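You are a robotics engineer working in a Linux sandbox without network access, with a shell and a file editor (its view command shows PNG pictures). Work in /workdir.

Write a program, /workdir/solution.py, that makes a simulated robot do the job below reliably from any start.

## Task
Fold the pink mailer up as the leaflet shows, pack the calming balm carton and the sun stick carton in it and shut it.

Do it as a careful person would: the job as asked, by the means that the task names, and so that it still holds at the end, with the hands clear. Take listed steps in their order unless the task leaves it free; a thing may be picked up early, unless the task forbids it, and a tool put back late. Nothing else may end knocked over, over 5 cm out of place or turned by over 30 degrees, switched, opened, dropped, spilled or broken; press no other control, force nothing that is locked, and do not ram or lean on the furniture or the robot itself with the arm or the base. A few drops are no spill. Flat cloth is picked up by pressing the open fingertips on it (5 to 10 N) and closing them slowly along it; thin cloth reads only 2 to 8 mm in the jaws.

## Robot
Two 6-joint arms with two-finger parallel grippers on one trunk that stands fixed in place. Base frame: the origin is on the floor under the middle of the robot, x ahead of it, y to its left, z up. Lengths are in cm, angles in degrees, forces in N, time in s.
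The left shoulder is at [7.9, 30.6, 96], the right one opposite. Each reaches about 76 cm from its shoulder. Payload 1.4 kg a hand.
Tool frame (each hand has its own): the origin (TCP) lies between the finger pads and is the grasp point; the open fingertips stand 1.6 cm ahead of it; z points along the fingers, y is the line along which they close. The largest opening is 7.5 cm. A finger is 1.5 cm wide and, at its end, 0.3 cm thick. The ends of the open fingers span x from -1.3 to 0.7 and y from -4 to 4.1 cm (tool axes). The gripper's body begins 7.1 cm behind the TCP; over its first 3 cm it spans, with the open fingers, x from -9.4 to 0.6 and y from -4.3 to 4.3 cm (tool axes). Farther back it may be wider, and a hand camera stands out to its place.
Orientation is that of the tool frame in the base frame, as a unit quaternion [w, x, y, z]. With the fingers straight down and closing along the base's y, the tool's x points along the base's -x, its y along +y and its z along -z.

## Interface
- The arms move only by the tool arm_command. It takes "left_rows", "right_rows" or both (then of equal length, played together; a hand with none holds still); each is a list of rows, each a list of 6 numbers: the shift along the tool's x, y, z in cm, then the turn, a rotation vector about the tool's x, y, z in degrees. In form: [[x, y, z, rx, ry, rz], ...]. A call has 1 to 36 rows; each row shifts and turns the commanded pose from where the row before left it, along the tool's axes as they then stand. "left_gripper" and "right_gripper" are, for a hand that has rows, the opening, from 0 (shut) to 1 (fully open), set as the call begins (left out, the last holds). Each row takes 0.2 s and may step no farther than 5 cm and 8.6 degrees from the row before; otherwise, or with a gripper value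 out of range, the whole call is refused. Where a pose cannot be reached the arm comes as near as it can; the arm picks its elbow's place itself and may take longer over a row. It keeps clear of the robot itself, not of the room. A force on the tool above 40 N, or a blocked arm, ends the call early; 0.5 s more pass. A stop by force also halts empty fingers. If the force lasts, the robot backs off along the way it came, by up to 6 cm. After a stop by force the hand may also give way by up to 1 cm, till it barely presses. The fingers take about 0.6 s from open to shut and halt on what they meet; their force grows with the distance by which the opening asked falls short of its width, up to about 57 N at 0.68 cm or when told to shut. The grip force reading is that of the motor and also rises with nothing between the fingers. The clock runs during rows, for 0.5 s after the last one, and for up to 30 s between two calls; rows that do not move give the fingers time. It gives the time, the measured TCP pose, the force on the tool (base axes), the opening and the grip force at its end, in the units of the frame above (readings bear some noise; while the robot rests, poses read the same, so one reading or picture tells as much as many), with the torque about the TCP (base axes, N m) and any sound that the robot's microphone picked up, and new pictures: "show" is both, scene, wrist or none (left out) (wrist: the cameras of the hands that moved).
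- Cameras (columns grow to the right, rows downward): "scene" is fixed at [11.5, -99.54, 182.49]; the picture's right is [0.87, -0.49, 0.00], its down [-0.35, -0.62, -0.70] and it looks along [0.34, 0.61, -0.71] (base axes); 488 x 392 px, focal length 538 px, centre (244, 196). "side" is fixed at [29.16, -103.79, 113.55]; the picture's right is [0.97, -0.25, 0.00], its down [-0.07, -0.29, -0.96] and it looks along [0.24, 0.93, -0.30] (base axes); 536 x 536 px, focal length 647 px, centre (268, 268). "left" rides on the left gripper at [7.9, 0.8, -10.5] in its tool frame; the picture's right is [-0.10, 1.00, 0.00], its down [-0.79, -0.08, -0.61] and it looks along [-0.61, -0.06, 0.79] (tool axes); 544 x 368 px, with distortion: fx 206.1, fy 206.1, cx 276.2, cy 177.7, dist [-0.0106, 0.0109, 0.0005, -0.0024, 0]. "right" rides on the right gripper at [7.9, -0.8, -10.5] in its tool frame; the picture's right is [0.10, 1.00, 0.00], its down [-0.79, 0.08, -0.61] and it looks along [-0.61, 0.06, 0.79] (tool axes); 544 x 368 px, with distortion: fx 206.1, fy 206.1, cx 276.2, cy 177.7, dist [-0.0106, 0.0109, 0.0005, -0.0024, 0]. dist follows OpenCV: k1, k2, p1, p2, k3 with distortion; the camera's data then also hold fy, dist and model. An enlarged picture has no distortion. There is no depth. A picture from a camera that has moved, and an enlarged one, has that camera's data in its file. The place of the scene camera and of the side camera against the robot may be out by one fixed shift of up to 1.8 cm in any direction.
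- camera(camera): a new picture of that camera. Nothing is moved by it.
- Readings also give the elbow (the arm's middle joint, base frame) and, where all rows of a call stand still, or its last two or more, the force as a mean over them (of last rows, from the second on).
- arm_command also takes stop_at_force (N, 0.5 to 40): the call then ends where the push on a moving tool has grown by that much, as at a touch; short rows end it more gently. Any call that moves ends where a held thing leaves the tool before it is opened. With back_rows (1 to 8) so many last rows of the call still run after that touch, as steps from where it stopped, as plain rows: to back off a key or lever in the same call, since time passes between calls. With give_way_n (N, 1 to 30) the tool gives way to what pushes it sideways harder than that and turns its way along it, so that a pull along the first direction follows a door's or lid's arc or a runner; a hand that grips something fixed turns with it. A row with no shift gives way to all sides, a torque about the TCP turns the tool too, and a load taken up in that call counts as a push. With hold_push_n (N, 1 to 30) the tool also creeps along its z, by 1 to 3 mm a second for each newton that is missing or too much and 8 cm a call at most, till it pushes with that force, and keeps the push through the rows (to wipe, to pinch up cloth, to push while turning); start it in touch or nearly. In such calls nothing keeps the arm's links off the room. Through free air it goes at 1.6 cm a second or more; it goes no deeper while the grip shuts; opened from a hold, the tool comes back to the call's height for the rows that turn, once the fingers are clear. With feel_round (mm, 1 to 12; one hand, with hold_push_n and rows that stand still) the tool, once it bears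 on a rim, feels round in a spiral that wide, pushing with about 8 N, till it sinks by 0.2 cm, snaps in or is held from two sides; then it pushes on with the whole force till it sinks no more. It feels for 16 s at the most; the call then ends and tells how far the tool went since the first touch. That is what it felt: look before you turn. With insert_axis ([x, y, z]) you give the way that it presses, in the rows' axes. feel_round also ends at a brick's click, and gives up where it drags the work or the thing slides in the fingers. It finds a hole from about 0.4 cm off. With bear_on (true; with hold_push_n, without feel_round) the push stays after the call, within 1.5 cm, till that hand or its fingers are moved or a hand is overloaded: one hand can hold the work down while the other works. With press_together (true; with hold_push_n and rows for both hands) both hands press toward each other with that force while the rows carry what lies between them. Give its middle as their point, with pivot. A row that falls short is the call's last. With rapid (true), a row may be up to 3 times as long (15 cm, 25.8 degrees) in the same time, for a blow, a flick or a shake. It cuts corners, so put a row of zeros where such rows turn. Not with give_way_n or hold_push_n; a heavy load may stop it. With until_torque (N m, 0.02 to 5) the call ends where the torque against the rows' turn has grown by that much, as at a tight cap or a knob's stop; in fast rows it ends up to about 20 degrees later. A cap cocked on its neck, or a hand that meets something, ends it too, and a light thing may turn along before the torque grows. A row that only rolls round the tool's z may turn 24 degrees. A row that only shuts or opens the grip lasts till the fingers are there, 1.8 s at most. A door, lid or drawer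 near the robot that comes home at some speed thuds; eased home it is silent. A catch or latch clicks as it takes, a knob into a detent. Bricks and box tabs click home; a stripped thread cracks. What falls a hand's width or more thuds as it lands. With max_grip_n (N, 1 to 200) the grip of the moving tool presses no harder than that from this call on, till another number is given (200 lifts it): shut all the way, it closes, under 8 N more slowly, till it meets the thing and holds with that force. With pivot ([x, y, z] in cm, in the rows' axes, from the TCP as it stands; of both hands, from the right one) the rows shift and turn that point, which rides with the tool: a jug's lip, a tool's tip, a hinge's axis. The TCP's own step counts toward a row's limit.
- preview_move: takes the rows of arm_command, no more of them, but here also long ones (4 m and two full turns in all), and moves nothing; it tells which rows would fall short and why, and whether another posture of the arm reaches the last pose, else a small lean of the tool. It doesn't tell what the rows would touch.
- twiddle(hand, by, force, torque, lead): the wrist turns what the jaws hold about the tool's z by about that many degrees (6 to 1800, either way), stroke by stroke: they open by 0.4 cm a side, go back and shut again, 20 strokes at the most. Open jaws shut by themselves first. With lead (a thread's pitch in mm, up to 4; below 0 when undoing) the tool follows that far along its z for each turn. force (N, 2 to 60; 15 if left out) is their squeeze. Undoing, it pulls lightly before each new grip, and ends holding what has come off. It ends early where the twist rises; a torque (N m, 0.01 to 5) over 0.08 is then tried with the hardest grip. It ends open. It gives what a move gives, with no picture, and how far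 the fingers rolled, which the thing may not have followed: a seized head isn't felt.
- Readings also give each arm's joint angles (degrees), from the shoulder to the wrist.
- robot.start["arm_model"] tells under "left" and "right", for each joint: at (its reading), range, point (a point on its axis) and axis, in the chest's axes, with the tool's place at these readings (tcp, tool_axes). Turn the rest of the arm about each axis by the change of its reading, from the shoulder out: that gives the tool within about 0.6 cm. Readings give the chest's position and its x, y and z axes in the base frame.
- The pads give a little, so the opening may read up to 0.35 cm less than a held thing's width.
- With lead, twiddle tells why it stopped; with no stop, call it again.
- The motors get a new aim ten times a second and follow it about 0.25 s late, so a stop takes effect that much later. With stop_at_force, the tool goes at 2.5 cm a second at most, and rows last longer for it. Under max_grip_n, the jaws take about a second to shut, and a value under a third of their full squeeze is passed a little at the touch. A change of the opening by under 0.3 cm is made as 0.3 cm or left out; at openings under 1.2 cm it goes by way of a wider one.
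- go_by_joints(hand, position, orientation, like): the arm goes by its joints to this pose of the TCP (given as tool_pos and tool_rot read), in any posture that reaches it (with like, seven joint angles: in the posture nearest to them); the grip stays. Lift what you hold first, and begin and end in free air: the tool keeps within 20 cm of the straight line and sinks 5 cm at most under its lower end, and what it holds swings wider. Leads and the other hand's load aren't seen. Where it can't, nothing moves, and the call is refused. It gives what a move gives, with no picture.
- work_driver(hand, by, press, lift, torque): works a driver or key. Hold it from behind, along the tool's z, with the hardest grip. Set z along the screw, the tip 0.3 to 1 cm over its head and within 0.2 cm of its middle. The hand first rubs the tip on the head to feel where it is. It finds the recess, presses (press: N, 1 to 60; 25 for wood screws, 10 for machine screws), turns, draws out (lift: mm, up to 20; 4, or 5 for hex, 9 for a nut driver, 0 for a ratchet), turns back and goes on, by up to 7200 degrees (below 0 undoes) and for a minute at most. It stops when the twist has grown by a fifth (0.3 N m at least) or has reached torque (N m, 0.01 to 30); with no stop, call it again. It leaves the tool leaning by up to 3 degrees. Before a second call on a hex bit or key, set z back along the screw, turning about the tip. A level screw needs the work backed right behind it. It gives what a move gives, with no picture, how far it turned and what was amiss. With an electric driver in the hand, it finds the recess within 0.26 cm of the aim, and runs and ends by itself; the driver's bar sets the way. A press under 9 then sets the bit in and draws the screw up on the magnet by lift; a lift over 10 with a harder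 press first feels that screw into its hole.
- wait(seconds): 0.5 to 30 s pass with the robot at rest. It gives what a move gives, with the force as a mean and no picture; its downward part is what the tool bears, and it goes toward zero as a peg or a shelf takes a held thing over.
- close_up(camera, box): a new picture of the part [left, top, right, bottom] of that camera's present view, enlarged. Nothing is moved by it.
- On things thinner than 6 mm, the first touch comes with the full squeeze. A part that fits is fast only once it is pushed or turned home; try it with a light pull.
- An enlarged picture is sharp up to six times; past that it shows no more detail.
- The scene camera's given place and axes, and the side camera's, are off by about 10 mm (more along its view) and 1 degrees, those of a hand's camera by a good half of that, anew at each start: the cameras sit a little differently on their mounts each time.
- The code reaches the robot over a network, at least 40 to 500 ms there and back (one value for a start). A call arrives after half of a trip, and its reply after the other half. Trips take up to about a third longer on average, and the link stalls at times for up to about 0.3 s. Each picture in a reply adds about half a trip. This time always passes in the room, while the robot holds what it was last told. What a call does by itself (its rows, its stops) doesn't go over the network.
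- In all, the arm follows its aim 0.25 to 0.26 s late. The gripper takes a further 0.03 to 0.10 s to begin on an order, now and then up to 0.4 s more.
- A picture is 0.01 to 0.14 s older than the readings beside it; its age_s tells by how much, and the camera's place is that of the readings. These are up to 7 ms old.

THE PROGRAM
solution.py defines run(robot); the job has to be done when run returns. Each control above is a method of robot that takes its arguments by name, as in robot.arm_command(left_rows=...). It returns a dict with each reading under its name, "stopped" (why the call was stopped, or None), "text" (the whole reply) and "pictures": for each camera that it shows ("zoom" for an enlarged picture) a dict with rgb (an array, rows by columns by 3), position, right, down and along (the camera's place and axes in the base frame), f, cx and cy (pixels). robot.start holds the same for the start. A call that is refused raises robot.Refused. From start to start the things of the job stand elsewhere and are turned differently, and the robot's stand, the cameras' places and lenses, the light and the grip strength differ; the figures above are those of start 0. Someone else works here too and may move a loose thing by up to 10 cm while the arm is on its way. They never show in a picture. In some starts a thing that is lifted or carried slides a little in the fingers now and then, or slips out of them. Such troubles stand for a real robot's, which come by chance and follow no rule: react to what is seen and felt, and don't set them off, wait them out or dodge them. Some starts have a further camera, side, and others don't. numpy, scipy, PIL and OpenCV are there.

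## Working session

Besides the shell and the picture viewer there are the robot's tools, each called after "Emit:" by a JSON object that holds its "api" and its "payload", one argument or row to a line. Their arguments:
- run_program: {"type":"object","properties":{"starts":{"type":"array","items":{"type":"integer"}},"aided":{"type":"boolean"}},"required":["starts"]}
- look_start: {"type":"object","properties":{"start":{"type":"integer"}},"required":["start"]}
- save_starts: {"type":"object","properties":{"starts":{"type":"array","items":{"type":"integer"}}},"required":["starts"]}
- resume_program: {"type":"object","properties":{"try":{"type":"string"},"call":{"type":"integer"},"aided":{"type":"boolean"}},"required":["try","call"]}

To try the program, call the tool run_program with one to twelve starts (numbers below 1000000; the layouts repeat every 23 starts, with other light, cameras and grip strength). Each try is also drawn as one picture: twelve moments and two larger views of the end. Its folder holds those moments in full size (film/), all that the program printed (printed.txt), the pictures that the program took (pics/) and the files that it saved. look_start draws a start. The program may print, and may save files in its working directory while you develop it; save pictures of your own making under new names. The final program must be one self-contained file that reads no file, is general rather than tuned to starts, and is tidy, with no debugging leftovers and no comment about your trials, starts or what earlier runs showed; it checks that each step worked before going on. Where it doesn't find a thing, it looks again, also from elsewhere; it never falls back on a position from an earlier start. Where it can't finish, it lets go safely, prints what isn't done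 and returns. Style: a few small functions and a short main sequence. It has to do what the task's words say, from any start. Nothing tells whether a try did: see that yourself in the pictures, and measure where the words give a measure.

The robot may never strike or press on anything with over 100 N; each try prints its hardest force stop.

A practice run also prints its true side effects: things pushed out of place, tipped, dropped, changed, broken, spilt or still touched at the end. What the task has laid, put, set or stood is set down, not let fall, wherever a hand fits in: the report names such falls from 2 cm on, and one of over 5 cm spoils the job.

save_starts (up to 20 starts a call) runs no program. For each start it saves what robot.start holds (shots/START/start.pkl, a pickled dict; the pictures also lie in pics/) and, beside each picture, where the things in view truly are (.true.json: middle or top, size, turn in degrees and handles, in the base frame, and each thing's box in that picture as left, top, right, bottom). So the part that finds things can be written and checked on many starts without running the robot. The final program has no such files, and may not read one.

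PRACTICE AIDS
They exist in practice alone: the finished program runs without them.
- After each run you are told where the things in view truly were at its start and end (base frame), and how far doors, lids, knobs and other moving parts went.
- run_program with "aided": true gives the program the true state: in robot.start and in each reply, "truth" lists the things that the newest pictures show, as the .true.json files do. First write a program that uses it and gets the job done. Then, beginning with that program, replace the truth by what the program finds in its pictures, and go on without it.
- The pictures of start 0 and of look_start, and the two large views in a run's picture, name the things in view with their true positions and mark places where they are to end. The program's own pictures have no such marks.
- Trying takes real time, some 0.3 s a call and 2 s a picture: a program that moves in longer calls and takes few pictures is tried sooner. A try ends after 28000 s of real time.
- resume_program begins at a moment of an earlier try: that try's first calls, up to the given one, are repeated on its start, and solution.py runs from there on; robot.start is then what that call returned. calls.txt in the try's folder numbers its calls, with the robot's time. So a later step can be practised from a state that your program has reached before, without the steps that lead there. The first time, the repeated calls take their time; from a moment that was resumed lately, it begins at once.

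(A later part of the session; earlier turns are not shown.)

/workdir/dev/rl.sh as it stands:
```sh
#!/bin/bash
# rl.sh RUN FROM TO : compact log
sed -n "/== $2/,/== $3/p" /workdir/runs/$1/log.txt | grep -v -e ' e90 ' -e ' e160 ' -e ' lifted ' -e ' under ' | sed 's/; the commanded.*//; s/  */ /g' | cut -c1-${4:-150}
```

Emit:
{"api": "run_program", "payload": {
  "starts": [24,25,26,28,29,31],
  "aided": true
}}

```text
start 24: the program ran to its end; ended at 963 s after 538 calls; force stops 0; side effects: none; picture: runs/077_start24/film.png
truly, at the start (base frame, cm): pink mailer middle [50.6, -15.2, 74.1], turned -16.0 degrees; calming balm carton middle [47.9, 23.8, 74.9], turned -126.0 degrees; pink mailer inside top [50.7, -14.8, 74.3], turned -16.0 degrees; sun stick carton middle [54.6, -43.5, 74.9], turned -178.0 degrees; pink mailer left front ear middle [37.7, -20.6, 74.1], turned to -0.0 degrees (shut 90.0, open 0.0); pink mailer front wall middle [48.2, -23.6, 74.1], turned to 0.0 degrees (shut 90.0, open 0.0)
truly, at the end (base frame, cm): pink mailer middle [38.6, -0.2, 74.1], turned -92.0 degrees; calming balm carton middle [39.6, 2.7, 75.2], turned -91.0 degrees; pink mailer inside top [39.0, -0.2, 74.3], turned -92.0 degrees; sun stick carton middle [39.3, -3.3, 75.2], turned 93.0 degrees; pink mailer right wall top middle [38.4, -8.7, 80.5], turned to 88.9 degrees (shut 90.0, open 0.0); pink mailer left wall top middle [38.9, 8.3, 80.5], turned to 89.5 degrees (shut 90.0, open 0.0); pink mailer left front ear middle [35.7, 8.4, 77.2], turned to 89.5 degrees (shut 90.0, open 0.0); pink mailer right front ear middle [35.2, -8.6, 77.2], turned to 89.5 degrees (shut 90.0, open 0.0); pink mailer right outer wall middle [38.4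, -9.0, 77.3], turned to 89.6 degrees (shut 90.0, open 0.0); pink mailer left outer wall middle [38.9, 8.7, 77.3], turned to 89.6 degrees (shut 90.0, open 0.0); pink mailer right inner wall middle [38.4, -8.3, 77.4], turned to 90.4 degrees (shut 90.0, open 0.0); pink mailer left inner wall middle [38.9, 8.0, 77.4], turned to 89.8 degrees (shut 90.0, open 0.0); pink mailer right lid wing middle [38.5, -7.6, 77.9], turned to 95.8 degrees (shut 90.0, open 0.0); pink mailer left lid wing middle [38.9, 7.3, 77.9], turned to 95.7 degrees (shut 90.0, open 0.0); pink mailer right back ear middle [41.5, -8.8, 77.1], turned to 89.5 degrees (shut 90.0, open 0.0); pink mailer left back ear middle [42.0, 8.3, 77.1], turned to 89.5 degrees (shut 90.0, open 0.0)
truly, parts that move: pink mailer left front ear turns from 90 (shut) to 0 (open) degrees: -0 at the start, -0 to 169.5 on the way, 89.5 at the end; pink mailer front wall turns from 90 (shut) to 0 (open) degrees: 0 at the start, 0 to 127.1 on the way, 89.2 at the end; pink mailer left wall top turns from 90 (shut) to 0 (open) degrees: 0 at the start, 0 to 99 on the way, 89.5 at the end; pink mailer left inner wall turns from 90 (shut) to 0 (open) degrees: 0 at the start, 0 to 108.9 on the way, 89.8 at the end; pink mailer left outer wall turns from 90 (shut) to 0 (open) degrees: -0 at the start, -0 to 90.6 on the way, 89.6 at the end; pink mailer left back ear turns from 90 (shut) to 0 (open) degrees: 0 at the start, -78.9 to 172 on the way, 89.5 at the end; pink mailer left lid wing turns from 90 (shut) to 0 (open) degrees: 0 at the start, 0 to 172 on the way, 95.7 at the end; pink mailer back wall turns from 90 (shut) to 0 (open) degrees: -0 at the start, -0 to 161.3 on the way, 91.2 at the end
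shut_lid@480:the mailer is not to be seen
538  t=962 lG=96 rG=96 lFE=90 rFE=90 lBE=90 rBE=90 lO=90 lW=90 lI=90 rO=90 rW=89 rI=90 
The mailer is packed and shut.

start 25: the program ran to its end; ended at 714 s after 440 calls; force stops 0; side effects: none; picture: runs/077_start25/film.png
truly, at the start (base frame, cm): pink mailer middle [41.9, 2.6, 74.1], turned -139.0 degrees; calming balm carton middle [40.3, 26.8, 74.9], turned 79.0 degrees; pink mailer inside top [42.2, 2.3, 74.3], turned -139.0 degrees; sun stick carton middle [48.9, -41.9, 74.9], turned -174.0 degrees; pink mailer right back ear middle [39.4, -11.1, 74.1], turned to 0.0 degrees (shut 90.0, open 0.0); pink mailer right lid wing middle [46.0, -17.1, 74.1], turned to 0.0 degrees (shut 90.0, open 0.0); pink mailer right inner wall middle [27.7, -9.9, 74.1], turned to 0.0 degrees (shut 90.0, open 0.0); pink mailer right wall top middle [30.3, -7.6, 74.1], turned to 0.0 degrees (shut 90.0, open 0.0); pink mailer right outer wall middle [32.9, -5.3, 74.1], turned to -0.0 degrees (shut 90.0, open 0.0); pink mailer back wall middle [47.8, -4.0, 74.1], turned to -0.0 degrees (shut 90.0, open 0.0); pink mailer lid middle [53.5, -10.5, 74.1], turned to -0.0 degrees (shut 90.0, open 0.0); pink mailer right front ear middle [27.9, 1.9, 74.1], turned to -0.0 degrees (shut 90.0, open 0.0); pink mailer tuck flap middle [58.9, -16.7, 74.1], turned to -0.0 degrees (shut 90.0, open 0.0); pink mailer front wall middle [36.1, 9.2, 74.1], turned to 0.0 degrees (shut 90.0, open 0.0); pink mailer left lid wing middle [61.0, -3.8, 74.1], turned to 0.0 degrees (shut 90.0, open 0.0); pink mailer left back ear middle [55.9, 3.4, 74.1], turned to 0.0 degrees (shut 90.0, open 0.0)
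truly, at the end (base frame, cm): pink mailer middle [41.8, -0.5, 74.1], turned -90.0 degrees; calming balm carton middle [44.1, 46.3, 74.9], turned 88.0 degrees; pink mailer inside top [42.2, -0.5, 74.3], turned -90.0 degrees; sun stick carton middle [44.3, -46.5, 74.9], turned -90.0 degrees; pink mailer front wall middle [36.1, -0.5, 77.3], turned to 90.8 degrees (shut 90.0, open 0.0); pink mailer right wall top middle [41.7, -9.0, 80.5], turned to 80.6 degrees (shut 90.0, open 0.0); pink mailer right inner wall middle [41.7, -8.6, 77.5], turned to 98.7 degrees (shut 90.0, open 0.0); pink mailer right front ear middle [38.6, -9.0, 77.1], turned to 89.5 degrees (shut 90.0, open 0.0); pink mailer right outer wall middle [41.7, -9.4, 77.3], turned to 89.6 degrees (shut 90.0, open 0.0); pink mailer back wall middle [47.4, -0.5, 77.3], turned to 89.2 degrees (shut 90.0, open 0.0); pink mailer right back ear middle [44.9, -9.0, 77.2], turned to 89.5 degrees (shut 90.0, open 0.0); pink mailer left front ear middle [38.7, 7.9, 77.1], turned to 93.4 degrees (shut 90.0, open 0.0); pink mailer lid middle [50.3, -0.6, 85.2], turned to -30.0 degrees (shut 90.0, open 0.0); pink mailer left back ear middle [45.0, 7.8, 77.2], turned to 93.4 degrees (shut 90.0, open 0.0); pink mailer right lid wing middle [50.3, -10.6, 85.2], turned to 0.1 degrees (shut 90.0, open 0.0); pink mailer left inner wall middle [41.8, 11.3, 74.8], turned to 72.5 degrees (shut 90.0, open 0.0)
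truly, parts that move: pink mailer right back ear turns from 90 (shut) to 0 (open) degrees: 0 at the start, -76.1 to 172 on the way, 89.5 at the end; pink mailer right lid wing turns from 90 (shut) to 0 (open) degrees: 0 at the start, 0 to 0.1 on the way, 0.1 at the end; pink mailer right inner wall turns from 90 (shut) to 0 (open) degrees: 0 at the start, -0.1 to 116.8 on the way, 98.7 at the end; pink mailer right wall top turns from 90 (shut) to 0 (open) degrees: 0 at the start, -0.2 to 81.9 on the way, 80.6 at the end; pink mailer right outer wall turns from 90 (shut) to 0 (open) degrees: -0 at the start, -0 to 90.4 on the way, 89.6 at the end; pink mailer back wall turns from 90 (shut) to 0 (open) degrees: -0 at the start, -0 to 160.3 on the way, 89.2 at the end; pink mailer lid turns from 90 (shut) to 0 (open) degrees: -0 at the start, -58.1 to 6.4 on the way, -30 at the end; pink mailer right front ear turns from 90 (shut) to 0 (open) degrees: -0 at the start, -0.4 to 167.7 on the way, 89.5 at the end
close_side@391:the side wall is not locked
close_side@414:the wall is not in the hand
close_side@437:the wall is not in the hand
  FAILED [('close_side', 1118), ('g', 651), ('hold', 974), ('bring_to_bench', 940), ('grip_wall', 932)]
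440  t=713 F=91 B=89 L=-30 lFE=93 rFE=90 lBE=93 rBE=90 lI=72 rO=90 rW=81 rI=99

start 26: the program ran to its end; ended at 675 s after 439 calls; force stops 0; side effects: none; picture: runs/077_start26/film.png
truly, at the start (base frame, cm): pink mailer middle [42.1, 7.6, 74.1], turned -155.0 degrees; calming balm carton middle [61.2, 44.0, 74.9], turned -21.0 degrees; pink mailer inside top [42.3, 7.2, 74.3], turned -155.0 degrees; sun stick carton middle [27.8, -12.2, 74.9], turned -175.0 degrees; pink mailer right inner wall middle [24.9, -0.4, 74.1], turned to 0.0 degrees (shut 90.0, open 0.0); pink mailer right wall top middle [28.1, 1.1, 74.1], turned to 0.0 degrees (shut 90.0, open 0.0); pink mailer right outer wall middle [31.2, 2.5, 74.1], turned to -0.0 degrees (shut 90.0, open 0.0); pink mailer right back ear middle [35.8, -4.9, 74.1], turned to 0.0 degrees (shut 90.0, open 0.0); pink mailer right lid wing middle [40.4, -12.5, 74.1], turned to 0.0 degrees (shut 90.0, open 0.0); pink mailer right front ear middle [28.5, 10.8, 74.1], turned to -0.0 degrees (shut 90.0, open 0.0); pink mailer back wall middle [45.8, -0.4, 74.1], turned to -0.0 degrees (shut 90.0, open 0.0); pink mailer lid middle [49.4, -8.2, 74.1], turned to -0.0 degrees (shut 90.0, open 0.0); pink mailer front wall middle [38.4, 15.6, 74.1], turned to 0.0 degrees (shut 90.0, open 0.0); pink mailer tuck flap middle [52.9, -15.7, 74.1], turned to -0.0 degrees (shut 90.0, open 0.0); pink mailer left back ear middle [55.7, 4.4, 74.1], turned to 0.0 degrees (shut 90.0, open 0.0); pink mailer left outer wall middle [53.0, 12.7, 74.1], turned to -0.0 degrees (shut 90.0, open 0.0)
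truly, at the end (base frame, cm): pink mailer middle [40.2, 0.2, 74.1], turned -91.0 degrees; calming balm carton middle [39.5, 3.2, 75.2], turned -91.0 degrees; pink mailer inside top [40.6, 0.2, 74.3], turned -91.0 degrees; sun stick carton middle [41.0, -1.7, 75.2], turned 96.0 degrees; pink mailer front wall middle [34.5, 0.3, 77.3], turned to 90.2 degrees (shut 90.0, open 0.0); pink mailer left wall top middle [40.3, 8.7, 80.5], turned to 82.0 degrees (shut 90.0, open 0.0); pink mailer left front ear middle [37.2, 8.7, 77.2], turned to 89.5 degrees (shut 90.0, open 0.0); pink mailer right wall top middle [40.1, -8.3, 80.5], turned to 90.0 degrees (shut 90.0, open 0.0); pink mailer right front ear middle [36.9, -8.3, 77.2], turned to 89.5 degrees (shut 90.0, open 0.0); pink mailer left inner wall middle [40.3, 8.4, 77.4], turned to 98.2 degrees (shut 90.0, open 0.0); pink mailer right inner wall middle [40.1, -8.0, 77.4], turned to 89.4 degrees (shut 90.0, open 0.0); pink mailer left outer wall middle [40.3, 9.0, 77.3], turned to 89.7 degrees (shut 90.0, open 0.0); pink mailer back wall middle [45.8, 0.1, 77.3], turned to 90.2 degrees (shut 90.0, open 0.0); pink mailer right outer wall middle [40.1, -8.7, 77.3], turned to 89.6 degrees (shut 90.0, open 0.0); pink mailer left back ear middle [43.4, 8.6, 77.2], turned to 89.5 degrees (shut 90.0, open 0.0); pink mailer right back ear middle [43.2, -8.4, 77.2], turned to 89.5 degrees (shut 90.0, open 0.0)
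truly, parts that move: pink mailer right inner wall turns from 90 (shut) to 0 (open) degrees: 0 at the start, -0.1 to 111.6 on the way, 89.4 at the end; pink mailer right wall top turns from 90 (shut) to 0 (open) degrees: 0 at the start, -0.2 to 97 on the way, 90 at the end; pink mailer right outer wall turns from 90 (shut) to 0 (open) degrees: -0 at the start, -0 to 90.6 on the way, 89.6 at the end; pink mailer right back ear turns from 90 (shut) to 0 (open) degrees: 0 at the start, -78.4 to 166.9 on the way, 89.5 at the end; pink mailer right lid wing turns from 90 (shut) to 0 (open) degrees: 0 at the start, -0.5 to 0.1 on the way, -0.5 at the end; pink mailer right front ear turns from 90 (shut) to 0 (open) degrees: -0 at the start, -0.4 to 167.3 on the way, 89.5 at the end; pink mailer back wall turns from 90 (shut) to 0 (open) degrees: -0 at the start, -0 to 161.1 on the way, 90.2 at the end; pink mailer lid turns from 90 (shut) to 0 (open) degrees: -0 at the start, -59.2 to 3.3 on the way, -32.8 at the end
crease_tuck@390:the tuck flap does not stay bent
crease_tuck@413:the wall is not in the hand
crease_tuck@436:the wall is not in the hand
  FAILED [('crease_tuck', 1183), ('g', 651), ('hold', 974), ('bring_to_bench', 940), ('grip_wall', 932)]
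439  t=675 F=90 B=90 lFE=90 rFE=90 lBE=90 rBE=90 lO=90 lW=82 lI=98 rO=90 rW=90 rI=89

start 28: the program ran to its end; ended at 645 s after 367 calls; force stops 0; side effects: none; picture: runs/077_start28/film.png
truly, at the start (base frame, cm): pink mailer middle [47.1, 16.5, 74.1], turned -56.0 degrees; calming balm carton middle [41.2, 46.6, 74.9], turned -137.0 degrees; pink mailer inside top [47.4, 16.7, 74.3], turned -56.0 degrees; sun stick carton middle [50.8, -9.3, 74.9], turned 66.0 degrees; pink mailer left inner wall middle [36.5, 32.2, 74.1], turned to 0.0 degrees (shut 90.0, open 0.0); pink mailer left front ear middle [33.8, 20.8, 74.1], turned to -0.0 degrees (shut 90.0, open 0.0); pink mailer left wall top middle [38.5, 29.4, 74.1], turned to 0.0 degrees (shut 90.0, open 0.0); pink mailer left outer wall middle [40.4, 26.5, 74.1], turned to -0.0 degrees (shut 90.0, open 0.0); pink mailer left back ear middle [48.2, 30.5, 74.1], turned to 0.0 degrees (shut 90.0, open 0.0); pink mailer front wall middle [39.8, 11.6, 74.1], turned to 0.0 degrees (shut 90.0, open 0.0); pink mailer back wall middle [54.4, 21.4, 74.1], turned to -0.0 degrees (shut 90.0, open 0.0); pink mailer left lid wing middle [56.0, 34.6, 74.1], turned to 0.0 degrees (shut 90.0, open 0.0); pink mailer right front ear middle [46.1, 2.5, 74.1], turned to -0.0 degrees (shut 90.0, open 0.0); pink mailer lid middle [61.6, 26.2, 74.1], turned to -0.0 degrees (shut 90.0, open 0.0); pink mailer right outer wall middle [53.8, 6.5, 74.1], turned to -0.0 degrees (shut 90.0, open 0.0)
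truly, at the end (base frame, cm): pink mailer middle [42.3, 1.6, 74.1], turned -87.0 degrees; calming balm carton middle [43.9, 46.6, 74.9], turned 88.0 degrees; pink mailer inside top [42.7, 1.6, 74.3], turned -87.0 degrees; sun stick carton middle [44.0, -47.0, 74.9], turned 87.0 degrees; pink mailer left front ear middle [35.2, 12.2, 77.1], turned to 0.0 degrees (shut 90.0, open 0.0); pink mailer left inner wall middle [41.2, 20.5, 74.2], turned to -0.0 degrees (shut 90.0, open 0.0); pink mailer left wall top middle [41.4, 17.1, 74.2], turned to -0.0 degrees (shut 90.0, open 0.0); pink mailer left outer wall middle [41.6, 13.6, 74.2], turned to 0.1 degrees (shut 90.0, open 0.0); pink mailer left back ear middle [47.7, 12.9, 77.2], turned to -9.6 degrees (shut 90.0, open 0.0); pink mailer left lid wing middle [50.3, 12.1, 85.1], turned to 0.1 degrees (shut 90.0, open 0.0); pink mailer right inner wall middle [42.9, -8.1, 80.7], turned to 70.8 degrees (shut 90.0, open 0.0); pink mailer right wall top middle [43.1, -11.1, 79.5], turned to 40.1 degrees (shut 90.0, open 0.0); pink mailer right front ear middle [38.8, -7.1, 77.7], turned to 89.3 degrees (shut 90.0, open 0.0); pink mailer right outer wall middle [42.9, -9.2, 76.6], turned to 51.8 degrees (shut 90.0, open 0.0); pink mailer front wall middle [35.9, 1.2, 77.2], turned to 75.0 degrees (shut 90.0, open 0.0); pink mailer right lid wing middle [51.6, -7.9, 85.0], turned to -1.3 degrees (shut 90.0, open 0.0)
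truly, parts that move: pink mailer left inner wall turns from 90 (shut) to 0 (open) degrees: 0 at the start, 0 to 0 on the way, -0 at the end; pink mailer left front ear turns from 90 (shut) to 0 (open) degrees: -0 at the start, -0 to -0 on the way, 0 at the end; pink mailer left wall top turns from 90 (shut) to 0 (open) degrees: 0 at the start, 0 to 0 on the way, -0 at the end; pink mailer left outer wall turns from 90 (shut) to 0 (open) degrees: -0 at the start, -0 to 0.2 on the way, 0.1 at the end; pink mailer left back ear turns from 90 (shut) to 0 (open) degrees: 0 at the start, -78.2 to 3.4 on the way, -9.6 at the end; pink mailer front wall turns from 90 (shut) to 0 (open) degrees: 0 at the start, 0 to 133.1 on the way, 75 at the end; pink mailer back wall turns from 90 (shut) to 0 (open) degrees: -0 at the start, -0 to 161 on the way, 90.4 at the end; pink mailer left lid wing turns from 90 (shut) to 0 (open) degrees: 0 at the start, 0 to 0.1 on the way, 0.1 at the end
close_side@328:the side wall is not locked
close_side@343:the mailer is not to be seen
close_side@364:the mailer is not to be seen
  FAILED [('close_side', 1118), ('g', 651), ('hold', 972), ('gauge', 557), ('look', 547)]
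367  t=643 F=75 rFE=89 lBE=-10 rO=52 rW=40 rI=71

start 29: the program ran to its end; ended at 475 s after 325 calls; force stops 1, the hardest at 46 N; side effects: none; picture: runs/077_start29/film.png
truly, at the start (base frame, cm): pink mailer middle [32.9, -3.2, 74.1], turned -94.0 degrees; calming balm carton middle [49.3, 18.1, 74.9], turned 89.0 degrees; pink mailer inside top [33.3, -3.2, 74.3], turned -94.0 degrees; sun stick carton middle [48.3, -26.5, 74.9], turned -84.0 degrees; pink mailer right wall top middle [31.7, -18.6, 74.1], turned to 0.0 degrees (shut 90.0, open 0.0); pink mailer right outer wall middle [32.0, -15.1, 74.1], turned to -0.0 degrees (shut 90.0, open 0.0); pink mailer right inner wall middle [31.4, -22.0, 74.1], turned to 0.0 degrees (shut 90.0, open 0.0); pink mailer right back ear middle [40.7, -14.8, 74.1], turned to 0.0 degrees (shut 90.0, open 0.0); pink mailer right front ear middle [23.4, -13.5, 74.1], turned to -0.0 degrees (shut 90.0, open 0.0); pink mailer right lid wing middle [49.5, -14.5, 74.1], turned to 0.0 degrees (shut 90.0, open 0.0); pink mailer back wall middle [41.6, -3.8, 74.1], turned to -0.0 degrees (shut 90.0, open 0.0); pink mailer front wall middle [24.1, -2.5, 74.1], turned to -0.0 degrees (shut 90.0, open 0.0); pink mailer lid middle [50.2, -4.5, 74.1], turned to -0.0 degrees (shut 90.0, open 0.0); pink mailer left back ear middle [42.3, 7.1, 74.1], turned to 0.0 degrees (shut 90.0, open 0.0); pink mailer tuck flap middle [58.5, -5.1, 74.1], turned to -0.0 degrees (shut 90.0, open 0.0); pink mailer left outer wall middle [33.8, 8.8, 74.1], turned to -0.0 degrees (shut 90.0, open 0.0)
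truly, at the end (base frame, cm): pink mailer middle [45.6, 3.1, 74.1], turned -82.0 degrees; calming balm carton middle [44.1, 47.6, 74.9], turned 89.0 degrees; pink mailer inside top [46.0, 3.1, 74.3], turned -82.0 degrees; sun stick carton middle [43.9, -45.9, 74.9], turned -88.0 degrees; pink mailer front wall middle [38.9, 2.1, 77.1], turned to 68.6 degrees (shut 90.0, open 0.0); pink mailer right front ear middle [42.5, -6.1, 77.9], turned to 86.7 degrees (shut 90.0, open 0.0); pink mailer back wall middle [51.6, 4.0, 77.3], turned to 81.5 degrees (shut 90.0, open 0.0); pink mailer left front ear middle [37.3, 12.9, 77.0], turned to -0.4 degrees (shut 90.0, open 0.0); pink mailer right back ear middle [50.6, -5.4, 77.5], turned to 76.8 degrees (shut 90.0, open 0.0); pink mailer lid middle [55.6, 4.6, 84.6], turned to -32.1 degrees (shut 90.0, open 0.0); pink mailer right outer wall middle [47.3, -8.7, 75.0], turned to 15.8 degrees (shut 90.0, open 0.0); pink mailer left outer wall middle [43.8, 14.9, 74.2], turned to 0.2 degrees (shut 90.0, open 0.0); pink mailer right inner wall middle [47.7, -11.0, 79.1], turned to 81.9 degrees (shut 90.0, open 0.0); pink mailer left back ear middle [51.6, 14.5, 76.9], turned to -38.0 degrees (shut 90.0, open 0.0); pink mailer right wall top middle [47.8, -12.0, 76.1], turned to 16.6 degrees (shut 90.0, open 0.0); pink mailer left lid wing middle [54.2, 14.5, 84.5], turned to -1.3 degrees (shut 90.0, open 0.0)
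truly, parts that move: pink mailer right wall top turns from 90 (shut) to 0 (open) degrees: 0 at the start, 0 to 39.2 on the way, 16.6 at the end; pink mailer right outer wall turns from 90 (shut) to 0 (open) degrees: -0 at the start, -0.1 to 86 on the way, 15.8 at the end; pink mailer right inner wall turns from 90 (shut) to 0 (open) degrees: 0 at the start, -0.6 to 148.4 on the way, 81.9 at the end; pink mailer right back ear turns from 90 (shut) to 0 (open) degrees: 0 at the start, -76 to 147 on the way, 76.8 at the end; pink mailer right front ear turns from 90 (shut) to 0 (open) degrees: -0 at the start, -0 to 158.2 on the way, 86.7 at the end; pink mailer right lid wing turns from 90 (shut) to 0 (open) degrees: 0 at the start, -15.8 to 1.3 on the way, -0.7 at the end; pink mailer back wall turns from 90 (shut) to 0 (open) degrees: -0 at the start, -0 to 160.3 on the way, 81.5 at the end; pink mailer front wall turns from 90 (shut) to 0 (open) degrees: -0 at the start, -0 to 127.3 on the way, 68.6 at the end
close_side@236:the mailer is not to be seen
close_side@304:stopped in row 7 (right hand): the force on t
close_side@322:the wall is not in the hand
  FAILED [('close_side', 1118), ('g', 651), ('hold', 974), ('bring_to_bench', 940), ('grip_wall', 932)]
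325  t=474 F=69 B=82 L=-32 rFE=87 lBE=-38 rBE=77 rO=16 rW=17 rI=82 # rBE=77

start 31: the program ran to its end; ended at 1087 s after 546 calls; force stops 0; side effects: none; picture: runs/077_start31/film.png
truly, at the start (base frame, cm): pink mailer middle [39.6, 6.8, 74.1], turned -107.0 degrees; calming balm carton middle [56.4, 37.8, 74.9], turned -48.0 degrees; pink mailer inside top [40.0, 6.6, 74.3], turned -107.0 degrees; sun stick carton middle [53.2, -22.6, 74.9], turned -118.0 degrees; pink mailer right wall top middle [35.2, -8.1, 74.1], turned to 0.0 degrees (shut 90.0, open 0.0); pink mailer right inner wall middle [34.2, -11.3, 74.1], turned to 0.0 degrees (shut 90.0, open 0.0); pink mailer right outer wall middle [36.2, -4.7, 74.1], turned to -0.0 degrees (shut 90.0, open 0.0); pink mailer right front ear middle [28.2, -1.3, 74.1], turned to -0.0 degrees (shut 90.0, open 0.0); pink mailer right back ear middle [44.8, -6.3, 74.1], turned to 0.0 degrees (shut 90.0, open 0.0); pink mailer front wall middle [31.2, 9.3, 74.1], turned to 0.0 degrees (shut 90.0, open 0.0); pink mailer left front ear middle [34.5, 19.8, 74.1], turned to -0.0 degrees (shut 90.0, open 0.0); pink mailer left outer wall middle [43.1, 18.3, 74.1], turned to -0.0 degrees (shut 90.0, open 0.0); pink mailer back wall middle [48.1, 4.2, 74.1], turned to -0.0 degrees (shut 90.0, open 0.0); pink mailer left wall top middle [44.1, 21.6, 74.1], turned to 0.0 degrees (shut 90.0, open 0.0); pink mailer right lid wing middle [53.5, -7.9, 74.1], turned to 0.0 degrees (shut 90.0, open 0.0); pink mailer left inner wall middle [45.1, 24.9, 74.1], turned to 0.0 degrees (shut 90.0, open 0.0)
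truly, at the end (base frame, cm): pink mailer middle [40.2, -0.4, 74.1], turned -90.0 degrees; calming balm carton middle [41.1, 2.5, 75.2], turned -90.0 degrees; pink mailer inside top [40.6, -0.4, 74.3], turned -90.0 degrees; sun stick carton middle [40.2, -3.7, 75.2], turned -90.0 degrees; pink mailer left wall top middle [40.2, 8.2, 80.5], turned to 89.8 degrees (shut 90.0, open 0.0); pink mailer right wall top middle [40.2, -8.9, 80.5], turned to 82.4 degrees (shut 90.0, open 0.0); pink mailer left front ear middle [37.0, 8.1, 77.2], turned to 89.5 degrees (shut 90.0, open 0.0); pink mailer right front ear middle [37.1, -8.9, 77.2], turned to 89.5 degrees (shut 90.0, open 0.0); pink mailer left outer wall middle [40.2, 8.5, 77.3], turned to 89.6 degrees (shut 90.0, open 0.0); pink mailer right outer wall middle [40.2, -9.2, 77.3], turned to 89.6 degrees (shut 90.0, open 0.0); pink mailer left inner wall middle [40.2, 7.8, 77.4], turned to 89.5 degrees (shut 90.0, open 0.0); pink mailer right inner wall middle [40.2, -8.5, 77.4], turned to 96.9 degrees (shut 90.0, open 0.0); pink mailer left lid wing middle [40.3, 7.0, 77.9], turned to 97.3 degrees (shut 90.0, open 0.0); pink mailer right lid wing middle [40.3, -7.8, 77.9], turned to 97.3 degrees (shut 90.0, open 0.0); pink mailer left back ear middle [43.3, 8.2, 77.1], turned to 89.5 degrees (shut 90.0, open 0.0); pink mailer right back ear middle [43.3, -8.9, 77.1], turned to 89.5 degrees (shut 90.0, open 0.0)
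truly, parts that move: pink mailer right wall top turns from 90 (shut) to 0 (open) degrees: 0 at the start, 0 to 84 on the way, 82.4 at the end; pink mailer right inner wall turns from 90 (shut) to 0 (open) degrees: 0 at the start, 0 to 115.3 on the way, 96.9 at the end; pink mailer right outer wall turns from 90 (shut) to 0 (open) degrees: -0 at the start, -0 to 90.6 on the way, 89.6 at the end; pink mailer right front ear turns from 90 (shut) to 0 (open) degrees: -0 at the start, -0 to 167.5 on the way, 89.5 at the end; pink mailer right back ear turns from 90 (shut) to 0 (open) degrees: 0 at the start, -78.9 to 164.2 on the way, 89.5 at the end; pink mailer front wall turns from 90 (shut) to 0 (open) degrees: 0 at the start, 0 to 131.2 on the way, 89.3 at the end; pink mailer left front ear turns from 90 (shut) to 0 (open) degrees: -0 at the start, -0.1 to 168.5 on the way, 89.5 at the end; pink mailer left outer wall turns from 90 (shut) to 0 (open) degrees: -0 at the start, -0 to 90.6 on the way, 89.6 at the end
546  t=1085 lG=97 rG=97 lFE=90 rFE=90 lBE=90 rBE=90 lO=90 lW=90 lI=90 rO=90 rW=82 rI=97 
The mailer is packed and shut.
```

```bash
cd /workdir; for s in 25; do dev/rl.sh 077_start$s close_side.1 XXX 170; done
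```

```text
== close_side.1 173 t267
== hold.1 173 t267
175 hold l q0.85 d1.1,2 lBE~-57 # B=89
 gauge F 74(74) L -33(-31)
182 held l [ 3.5 -5.7 4.3] F [1 0 6] # M41.3,-0.2 y-94 t0 F=90 B=86
== fold_ears.1 182 t284
 gauge B 87(86) L -30(-31) rBE -45(-43) rFE -1(-0)
192 see_side r q0.91 d0.3,0 lBE~-57 # rBE=91
 gauge B 82(82) L -31(-31) rBE 90(91) rFE -0(-0)
200 see_side r q0.93 d0.0,0 lBE~-57 # rFE=88
 gauge B 82(82) L -31(-31) rBE 90(91) rFE 84(88)
== raise_side.1 200 t316
212 raise_side r q0.76 d1.8,1 lBE~-57 # M40.9,1.5 y-91 t0 rO=75
 gauge rO 83(75)
== roll_side.1 212 t332
== latch_side.1 222 t343
227 pinched r [8.2 2.8 3.3] 0.9 F [ 1 -2 0] # M41.3,1.0 y-91 t0 rFE=90 rO=90 rW=66 rI=114
239 changed r [8.3 2.5 3.1] 0.86 F [ 0 -1 1] # F=90 B=91 lBE=-12 rW=63 rI=117
244 rock-8 r [8.3 3.7 1.7] (1.44, 6.8) F [-1 1 12] # M41.7,1.4 y-90 t0 rW=67 rI=113
246 rock7 r [8. 3.4 1.5] (0.9, 31.9) F [-2 -2 18] 
248 rock-12 r [8.4 3.6 1.2] (1.56, 9.0) F [-1 -1 12] # rW=75 rI=105
250 rock7 r [7.8 3.7 1.3] (0.97, 8.3) F [ 0 1 13] 
263 changed r [8.2 2.8 1.9] 0.97 F [ 1 0 -3] # M40.9,0.9 y-92 t0 rW=70 rI=110
 ~ 266 heard: click, click
 choose [358.5 311. ]
273 choose r q0.64 d0.7,2 lBE~-57 # rW=81 rI=99
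== close_side.2 274 t452
== hold.2 274 t452
 gauge F 90(91) L -28(-30)
283 held r [ 3.1 -5.7 4. ] F [ 0 -1 11] # M41.4,-0.2 y-89 t0 
== fold_ears.2 283 t468
 gauge B 93(91) L -33(-30) lBE -12(-12) lFE 1(1)
293 see_side l q0.94 d0.5,0 # lBE=76
 gauge B 93(91) L -34(-30) lBE 76(76) lFE 1(1)
301 see_side l q0.92 d0.1,0 # M41.8,-0.5 y-91 t0 B=89 lFE=87 lBE=68
 gauge B 93(89) L -34(-30) lBE 68(68) lFE 94(87)
== raise_side.2 301 t500
314 raise_side l q0.64 d1.6,2 lO~61 lW~0 lI~0 # M41.7,-1.6 y-91 t0 lO=14 lW=106 lI=12
 gauge lO 61(14)
== roll_side.2 314 t517
== latch_side.2 326 t530
331 pinched l [8.4 2.8 3.3] 1.99 F [-2 1 -1] # lFE=85 lBE=85 lO=-0 lW=143 lI=6
335 pinched l [8.4 2.8 3.4] 1.72 F [-3 4 -2] # lW=147 lI=3
 !! 338 pinch_side stopped in row 3 (left hand): the held thing left the tool
340 pinched l [8.7 3.1 3.4] 0.59 F [-2 0 0] # M41.9,-1.0 y-91 t1 lFE=89 lBE=89 lO=-2 lI=8
345 rock-8 l [7.6 3. 2.3] (0.94, 6.7) F [-2 -5 19] # M42.6,-1.2 y-91 t0 B=91 lFE=98 lBE=99 lO=0 lW=152 lI=10
347 rock7 l [7.9 3.2 2.4] (1.36, 9.3) F [ 0 -6 21] # lFE=101 lBE=101 lW=154
349 rock-12 l [7.5 3.5 1.8] (1.33, 5.2) F [-4 0 12] # M42.6,-1.2 y-92 t0 lFE=103 lBE=103 lI=15
351 rock7 l [7.2 4. 1.3] (1.6, 8.1) F [-1 -3 17] 
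 !! 352 latch_side stopped in row 10 (left hand): the held thing left the tool
356 pinched l [8.6 2.9 2.5] 0.27 F [0 1 0] # M41.9,-0.5 y-91 t2 B=88 lFE=89 lBE=89 lO=-7 lW=116 lI=55
362 rock-8 l [8.3 2.8 1.8] (0.94, 9.1) F [-1 -3 18] # M43.2,-1.5 y-93 t0 F=89 B=91 lFE=95 lBE=95 lO=0 lW=112 lI=64
364 rock7 l [7.3 3.7 0.6] (0.27, 17.5) F [-1 -2 20] # lFE=90 lBE=90 lW=98 lI=83
366 rock-12 l [8.3 2.6 1.1] (1.01, 11.7) F [ 0 -3 17] # lW=101 lI=80
368 rock7 l [7.6 3.8 0.4] (0.35, 7.8) F [-1 2 20] # M43.1,-1.6 y-94 t0 lI=82
373 pinched l [8.6 2.1 1.8] 0.27 F [-1 1 -2] # M41.9,-0.5 y-91 t2 F=91 lFE=88 lBE=88 lO=-5 lW=94 lI=87
379 rock-8 l [8.6 2.3 1. ] (0.97, 6.7) F [-1 -2 23] # M42.2,-1.2 y-92 t0 lFE=94 lBE=93 lO=-0 lW=106 lI=77
381 rock7 l [8.5 2.6 1.1] (0.31, 8.4) F [ 0 -5 27] # lFE=90 lBE=90 lW=97 lI=86
383 rock-12 l [8.6 2.5 1. ] (1.25, 6.9) F [-2 -7 22] # lFE=95 lBE=96 lW=113 lI=70
385 rock7 l [8.5 2.7 1.1] (0.27, 24.1) F [-2 -3 25] # M42.1,-1.3 y-93 t0 lFE=90 lBE=90 lW=98 lI=85
close_side: the side wall is not locked
 FAILED [('close_side', 1128)]
394 t=640 F=91 B=89 L=-30 T=15 lFE=93 rFE=90 lBE=93 lW=107 lI=72 rW=81 # M41.8,-0.5 y-90 t0 B
== hold.2+ 409 t662
 gauge F 91(91) L -34(-30)
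 width 0.0
close_side: the wall is not in the hand
 FAILED [('close_side', 1118), ('g', 651), ('hold', 974), ('bring_to_bench', 940), ('grip_wall', 932)]
417 t=675 F=91 B=89 L=-30 lFE=93 rFE=90 lBE=93 rBE=90 lI=72 rO=90 rW=81 rI=99 
 !! 422 withdraw ['left (row 4: joint 4 at its end (1 is at the shoulder); short by 1.4 cm and 0.0 degrees)']
== hold.2++ 432 t700
 gauge F 91(91) L -35(-30)
 width 0.0
close_side: the wall is not in the hand
 FAILED [('close_side', 1118), ('g', 651), ('hold', 974), ('bring_to_bench', 940), ('grip_wall', 932)]
440 t=713 F=91 B=89 L=-30 lFE=93 rFE=90 lBE=93 rBE=90 lI=72 rO=90 rW=81 rI=99 
```

```bash
cd /workdir && for s in 26; do dev/rl.sh 077_start$s close_side.1 XXX 170; done
```

```text
== close_side.1 159 t234
== hold.1 159 t234
161 hold l q0.90 d0.6,2 lBE~-60 # B=90
 gauge F 77(73) L -31(-32)
168 held l [ 2.6 -5.7 4.7] F [ 1 -2 11] # M41.4,0.0 y-90 t0 F=89 B=87
== fold_ears.1 168 t249
 gauge B 85(87) L -30(-32) rBE -46(-45) rFE -2(-0)
178 see_side r q0.80 d0.1,0 lBE~-60 # rBE=86
 gauge B 81(82) L -30(-31) rBE 87(86) rFE -2(-0)
186 see_side r q0.78 d0.0,0 lBE~-60 # rFE=87
 gauge B 81(82) L -30(-31) rBE 87(86) rFE 85(87)
== raise_side.1 186 t278
197 raise_side r q0.75 d1.8,1 lBE~-60 # M41.1,1.3 y-88 t0 rO=78
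 gauge rO 82(78)
== roll_side.1 197 t292
== latch_side.1 209 t305
214 pinched r [8.3 2.3 3.2] 2.13 F [ 1 0 -1] # M41.4,1.3 y-87 t0 B=86 rFE=90 rBE=89 rO=89 rW=97 rI=64
218 pinched r [8.5 2.5 3.7] 0.87 F [ 2 -1 2] # rW=70 rI=110
230 changed r [8.7 2.5 3.7] 0.87 F [1 0 4] # F=89 B=91
 ~ 234 heard: click, click
 choose [349.4 325.3]
241 choose r q0.59 d0.9,0 B~81 lBE~-60 # M41.5,1.4 y-88 t0 rW=90 rI=89
== close_side.2 242 t368
== hold.2 242 t368
 gauge F 91(90) L -30(-31)
251 held r [ 3.1 -5.6 4.5] F [ 2 -2 11] # M40.7,-0.2 y-89 t0 lBE=-10
== fold_ears.2 251 t382
 gauge B 93(91) L -32(-31) lBE -10(-10) lFE -1(-0)
261 see_side l q0.88 d0.2,0 # lBE=87
 gauge B 93(91) L -32(-31) lBE 88(87) lFE -1(-0)
269 see_side l q0.86 d0.0,0 # lFE=88
 gauge B 93(91) L -32(-31) lBE 89(87) lFE 90(88)
== raise_side.2 269 t411
281 raise_side l q0.83 d0.9,2 # M40.5,-1.2 y-91 t0 lBE=89 lO=80
 gauge lO 88(80)
== roll_side.2 281 t426
== latch_side.2 291 t437
296 pinched l [9.1 2.2 3.5] 2.02 F [ 1 0 -1] # lO=89 lW=96 lI=66
300 pinched l [8.8 3.3 4. ] 1.2 F [ 2 -1 0] # lW=72 lI=101
306 rock-8 l [9.1 3.6 0.7] (1.62, 7.3) F [ 4 -5 27] # lFE=90 lW=70 lI=104
308 rock7 l [8.9 3.8 0.6] (1.43, 6.9) F [ 3 -6 29] 
310 rock-12 l [9.4 3.6 0.8] (1.93, 6.4) F [ 0 -3 26] 
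 !! 311 latch_side stopped in row 5 (left hand): the held thing left the tool
313 rock7 l [8.8 3.7 0.7] (1.46, 7.5) F [ 4 -3 29] 
318 pinched l [8.7 2.2 2.3] 1.29 F [1 1 0] # M40.5,-0.7 y-90 t0 
322 pinched l [9.5 1.7 2.9] 0.9 F [ 0 0 -2] # M40.4,-0.5 y-89 t0 lW=64 lI=115
327 rock-8 l [9.4 2.5 2.8] (0.95, 30.9) F [ 5 -5 20] # M41.3,-1.2 y-90 t0 lW=72 lI=108
 ~ 328 heard: click, click
329 rock7 l [8.8 3.1 2.3] (1.46, 7.1) F [ 2 1 11] # M41.3,-1.2 y-91 t0 lW=80 lI=99
 choose [314.7 281.8]
336 choose l q0.87 d1.8,3 # M41.0,-0.9 y-90 t0 lW=82
== pack.1 337 t504
341 cal miss 0.18 err [ 0.6 -1. ] 1 (0, 25)
 in hand [-0.2 0.4 -0.7] 0.0810973984025465 4.12
350 set l [ 3.2 -0.9 0.7] F [0 0 0] 
353 cal miss 1.02 err [4. 0.5] 1 (0, 25)
== pack.2 354 t531
 in hand [ 0.3 -2.4 -0.7] 0.1576236964712 3.7
365 pack r q0.88 d0.8,1 # M41.0,-0.9 y-91 t0 
367 set r [1.8 2.9 4.9] F [-1 0 1] 
370 sun miss 0.73 err [ 2.1 -0.1] -3 (0, 25)
== crease_tuck.1 371 t560
 gauge F 95(91) L -29(-31)
380 held l [ 2.6 -6.1 4.1] F [ 2 -2 12] # M40.1,0.3 y-91 t0 
 gauge L -29(-31) T 21(15)
 !! 385 crease_tuck stopped in row 12 (right hand): the held thing left the tool
 gauge L -31(-31) T 20(15)
crease_tuck: the tuck flap does not stay bent
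 FAILED [('crease_tuck', 1194)]
393 t=604 F=90 B=90 lFE=90 rFE=90 lBE=90 rBE=90 lO=90 lW=82 lI=98 rO=90 rW=90 rI=89 
 gauge F 94(90) L -32(-31)
 width 0.0
crease_tuck: the wall is not in the hand
 FAILED [('crease_tuck', 1183), ('g', 651), ('hold', 974), ('bring_to_bench', 940), ('grip_wall', 932)]
416 t=640 F=90 B=90 lFE=90 rFE=90 lBE=90 rBE=90 lO=90 lW=82 lI=98 rO=90 rW=90 rI=89 
 gauge F 90(90) L -32(-31)
 width 0.0
crease_tuck: the wall is not in the hand
 FAILED [('crease_tuck', 1183), ('g', 651), ('hold', 974), ('bring_to_bench', 940), ('grip_wall', 932)]
439 t=675 F=90 B=90 lFE=90 rFE=90 lBE=90 rBE=90 lO=90 lW=82 lI=98 rO=90 rW=90 rI=89 
```

```bash
cd /workdir && dev/rl.sh 077_start28 close_side.1 XXX 170; echo; dev/rl.sh 077_start29 face_robot.1 XXX 170
```

```text
== close_side.1 196 t339
== hold.1 196 t339
198 hold l q0.94 d0.3,0 # B=88
 gauge F 75(75) L -34(-34)
205 held l [ 3.9 -5.4 3.9] F [ 2 -2 11] # M41.5,0.2 y-89 t0 F=92 B=86 lBE=-42
== fold_ears.1 205 t356
 gauge B 87(86) L -33(-34) rBE -46(-45) rFE 1(0)
215 see_side r q0.88 d0.1,0 # rBE=85
 gauge B 82(82) L -34(-34) rBE 84(85) rFE 1(0)
223 see_side r q0.88 d0.2,0 rFE~77 # rFE=90
 gauge B 82(82) L -34(-34) rBE 84(85) rFE 77(90)
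== raise_side.1 223 t391
234 raise_side r q0.72 d1.7,1 rFE~77 # M41.6,1.4 y-87 t0 rBE=87 rO=79
 gauge rO 85(79)
== roll_side.1 234 t407
== latch_side.1 246 t422
251 pinched r [9.4 2.2 3.1] 0.86 F [ 1 -1 0] # rBE=90 rO=90 rW=64 rI=116
263 changed r [8.5 2.4 3. ] 0.86 F [-1 0 0] # M42.2,1.5 y-87 t0 B=91 lBE=-11 rW=62 rI=118
268 rock-8 r [9.3 3. 1.9] (1.21, 7.4) F [ 3 -2 16] # M42.7,1.8 y-85 t0 rW=65 rI=115
270 rock7 r [8.6 3.6 1.4] (1.05, 24.0) F [-2 3 16] 
272 rock-12 r [8.9 3.5 1.4] (1.48, 10.6) F [ 4 -3 18] # rW=68 rI=112
274 rock7 r [8.6 3.8 1.2] (1.01, 28.4) F [-2 3 20] 
287 changed r [8.6 3.1 1.8] 0.9 F [-1 1 0] # M42.0,1.4 y-87 t0 
292 rock-8 r [9.5 3.1 1.8] (1.25, 8.9) F [ 3 -6 21] # M42.3,1.6 y-86 t0 
294 rock7 r [8.6 2.9 1.8] (1.01, 8.0) F [ 2 -4 23] # rI=111
296 rock-12 r [9.6 3.1 1.7] (1.64, 8.8) F [ 3 -4 24] # rW=69
298 rock7 r [9.1 2.9 2. ] (1.33, 5.5) F [ 2 -5 24] # rI=105
311 changed r [8.8 3.1 1.9] 0.86 F [ 0 1 -3] # M41.8,1.3 y-87 t1 rW=66 rI=114
316 rock-8 r [9.4 3. 1.8] (1.25, 9.4) F [ 4 -6 21] # M42.4,1.7 y-86 t0 
318 rock7 r [8.8 2.7 2.1] (1.01, 22.4) F [-2 -1 23] # rW=68 rI=111
320 rock-12 r [9.6 3.1 1.7] (1.6, 5.6) F [ 1 -4 20] 
322 rock7 r [9. 2.8 1.9] (1.13, 6.5) F [ 0 -3 21] # rI=110
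close_side: the side wall is not locked
 FAILED [('close_side', 1128)]
331 t=596 F=75 B=90 L=-34 T=21 rFE=89 rBE=87 rO=52 rW=40 rI=71 # M42.3,1.6 y-87 t0 F=
341 find_mailer r q0.09 d0.5,1 lBE~-47 F~90 rFE~77 
== hold.1+ 341 t608
343 hold l q0.31 d1.6,0 lBE~-47 rFE~77 L~-22 
close_side: the mailer is not to be seen
 FAILED [('close_side', 1118), ('g', 651), ('hold', 972), ('gauge', 557), ('look', 547)]
346 t=614 F=75 B=90 L=-34 rFE=89 lBE=-10 rW=40 rI=71 
362 find_mailer l q0.07 d0.7,0 lBE~-47 rFE~77 
== hold.1++ 362 t637
364 hold l q0.18 d0.9,2 lBE~-47 F~41 rFE~77 L~16 
close_side: the mailer is not to be seen
 FAILED [('close_side', 1118), ('g', 651), ('hold', 972), ('gauge', 557), ('look', 547)]
367 t=643 F=75 rFE=89 lBE=-10 rO=52 rW=40 rI=71 

== face_robot.1 177 t246
180 face_robot r q0.71 d2.6,7 F~59 lBE~-60 # lBE=-43
188 face_robot r q0.89 d1.9,1 F~59 lBE~-60 # M42.5,-1.5 y-91 t0 
== close_side.1 188 t271
== hold.1 188 t271
190 hold l q0.88 d0.5,1 lBE~-60 # B=86
 gauge F 66(69) L -33(-31)
197 held l [ 2.7 -5.7 5.2] F [ 3 -3 12] # M40.9,-0.4 y-87 t0 F=89 B=85 rBE=-41
== fold_ears.1 197 t286
 gauge B 84(85) L -31(-31) rBE -42(-41) rFE -1(0)
207 see_side r q0.89 d0.8,1 lBE~-60 # M41.4,0.1 y-85 t0 rBE=75
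 gauge B 81(82) L -31(-31) rBE 76(75) rFE -2(0)
215 see_side r q0.87 d0.2,0 lBE~-60 # rFE=79 rBE=58
 gauge B 81(82) L -30(-31) rBE 65(58) rFE 81(79)
223 see_side r q0.86 d0.8,0 lBE~-60 # lBE=-41 rBE=77
 gauge B 81(81) L -31(-31) rBE 77(77) rFE 80(79)
== raise_side.1 223 t328
236 raise_side r q0.22 d1.0,2 rW~0 rO~91 lBE~-60 # rFE=88 rBE=86 rO=75 rW=17
close_side: the mailer is not to be seen
 FAILED [('close_side', 1121), ('g', 651), ('raise_side', 1052), ('gauge', 557), ('look', 547)]
239 t=343 F=90 B=81 rFE=88 lBE=-38 rBE=86 rO=75 rW=17 rI=2 
249 find_mailer l q0.69 d3.6,1 rW~0 rO~90 F~90 lBE~-60 # F=69 rFE=79 rBE=77 rO=41
== hold.1+ 249 t356
 gauge F 74(69) L -31(-31)
258 held l [ 2.7 -5.8 5.3] F [ 4 -2 14] # M41.4,0.0 y-87 t0 F=88 B=84 rFE=82 rO=37
== fold_ears.1+ 258 t373
 gauge B 84(84) L -30(-31) rBE 78(77) rFE 38(82)
268 see_side r q0.63 d0.4,1 rW~0 rO~90 rFE~9 lBE~-60 # B=81 rFE=83 rBE=74 rO=18
 gauge B 80(81) L -29(-31) rBE 73(74) rFE 9(83)
276 see_side r q0.71 d0.5,1 rW~0 rO~90 rFE~3 lBE~-60 # rFE=87 rBE=69 rO=14 rW=11
 gauge B 80(81) L -30(-31) rBE 71(69) rFE 3(87)
284 see_side r q0.70 d0.2,1 rW~0 rO~90 rFE~3 lBE~-60 # rFE=87 rBE=60 rO=14
 gauge B 78(81) L -29(-31) rBE 60(60) rFE 3(87)
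292 see_side r q0.76 d0.7,1 rW~0 rO~90 rI~0 rFE~-0 rG~0 lBE~-60 # M41.0,-0.2 y-87 t0 B=81 rO=11 rI=47
 gauge B 77(81) L -27(-30) rBE 60(60) rFE -0(87)
300 see_side r q0.74 d2.1,1 rW~0 rO~90 rI~0 rFE~5 lBE~-60 # M39.6,-1.4 y-92 t0 F=89 rG=-1 lBE=-43 rBE=75 rO=22 rW=15 rI=40
 gauge B 79(82) L -29(-32) rBE 76(75) rFE 5(87)
 !! 304 fold_ear stopped in row 7 (right hand): the force on the tool passed its limit at 46 N (the readings are from []
close_side: stopped in row 7 (right hand): the force on the tool passed its limit at 46 N (the readings are from after the stop)
 FAILED [('close_side', 1120), ('g', 651), ('fold_ears', 1033), ('fold_ear', 1021), ('move', 480), ('move', 384)]
307 t=448 F=86 B=82 L=-32 rFE=87 lBE=-38 rBE=79 rO=2 rW=29 rI=148 # M42.4,-0.1 y-86 t1 r
317 find_mailer l q0.44 d2.5,1 rW~0 rO~90 rI~0 rFE~5 F~90 lBE~-60 # M45.6,3.1 y-82 t0 F=69 rO=16 rW=17 rI=82
== hold.1++ 317 t462
319 hold l q0.61 d0.7,1 rW~0 rO~90 rI~0 rFE~5 lBE~-60 
 gauge F 72(69) L -29(-32)
 width 0.0
close_side: the wall is not in the hand
 FAILED [('close_side', 1118), ('g', 651), ('hold', 974), ('bring_to_bench', 940), ('grip_wall', 932)]
325 t=474 F=69 B=82 L=-32 rFE=87 lBE=-38 rBE=77 rO=16 rW=17 rI=82 # rBE=77
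```

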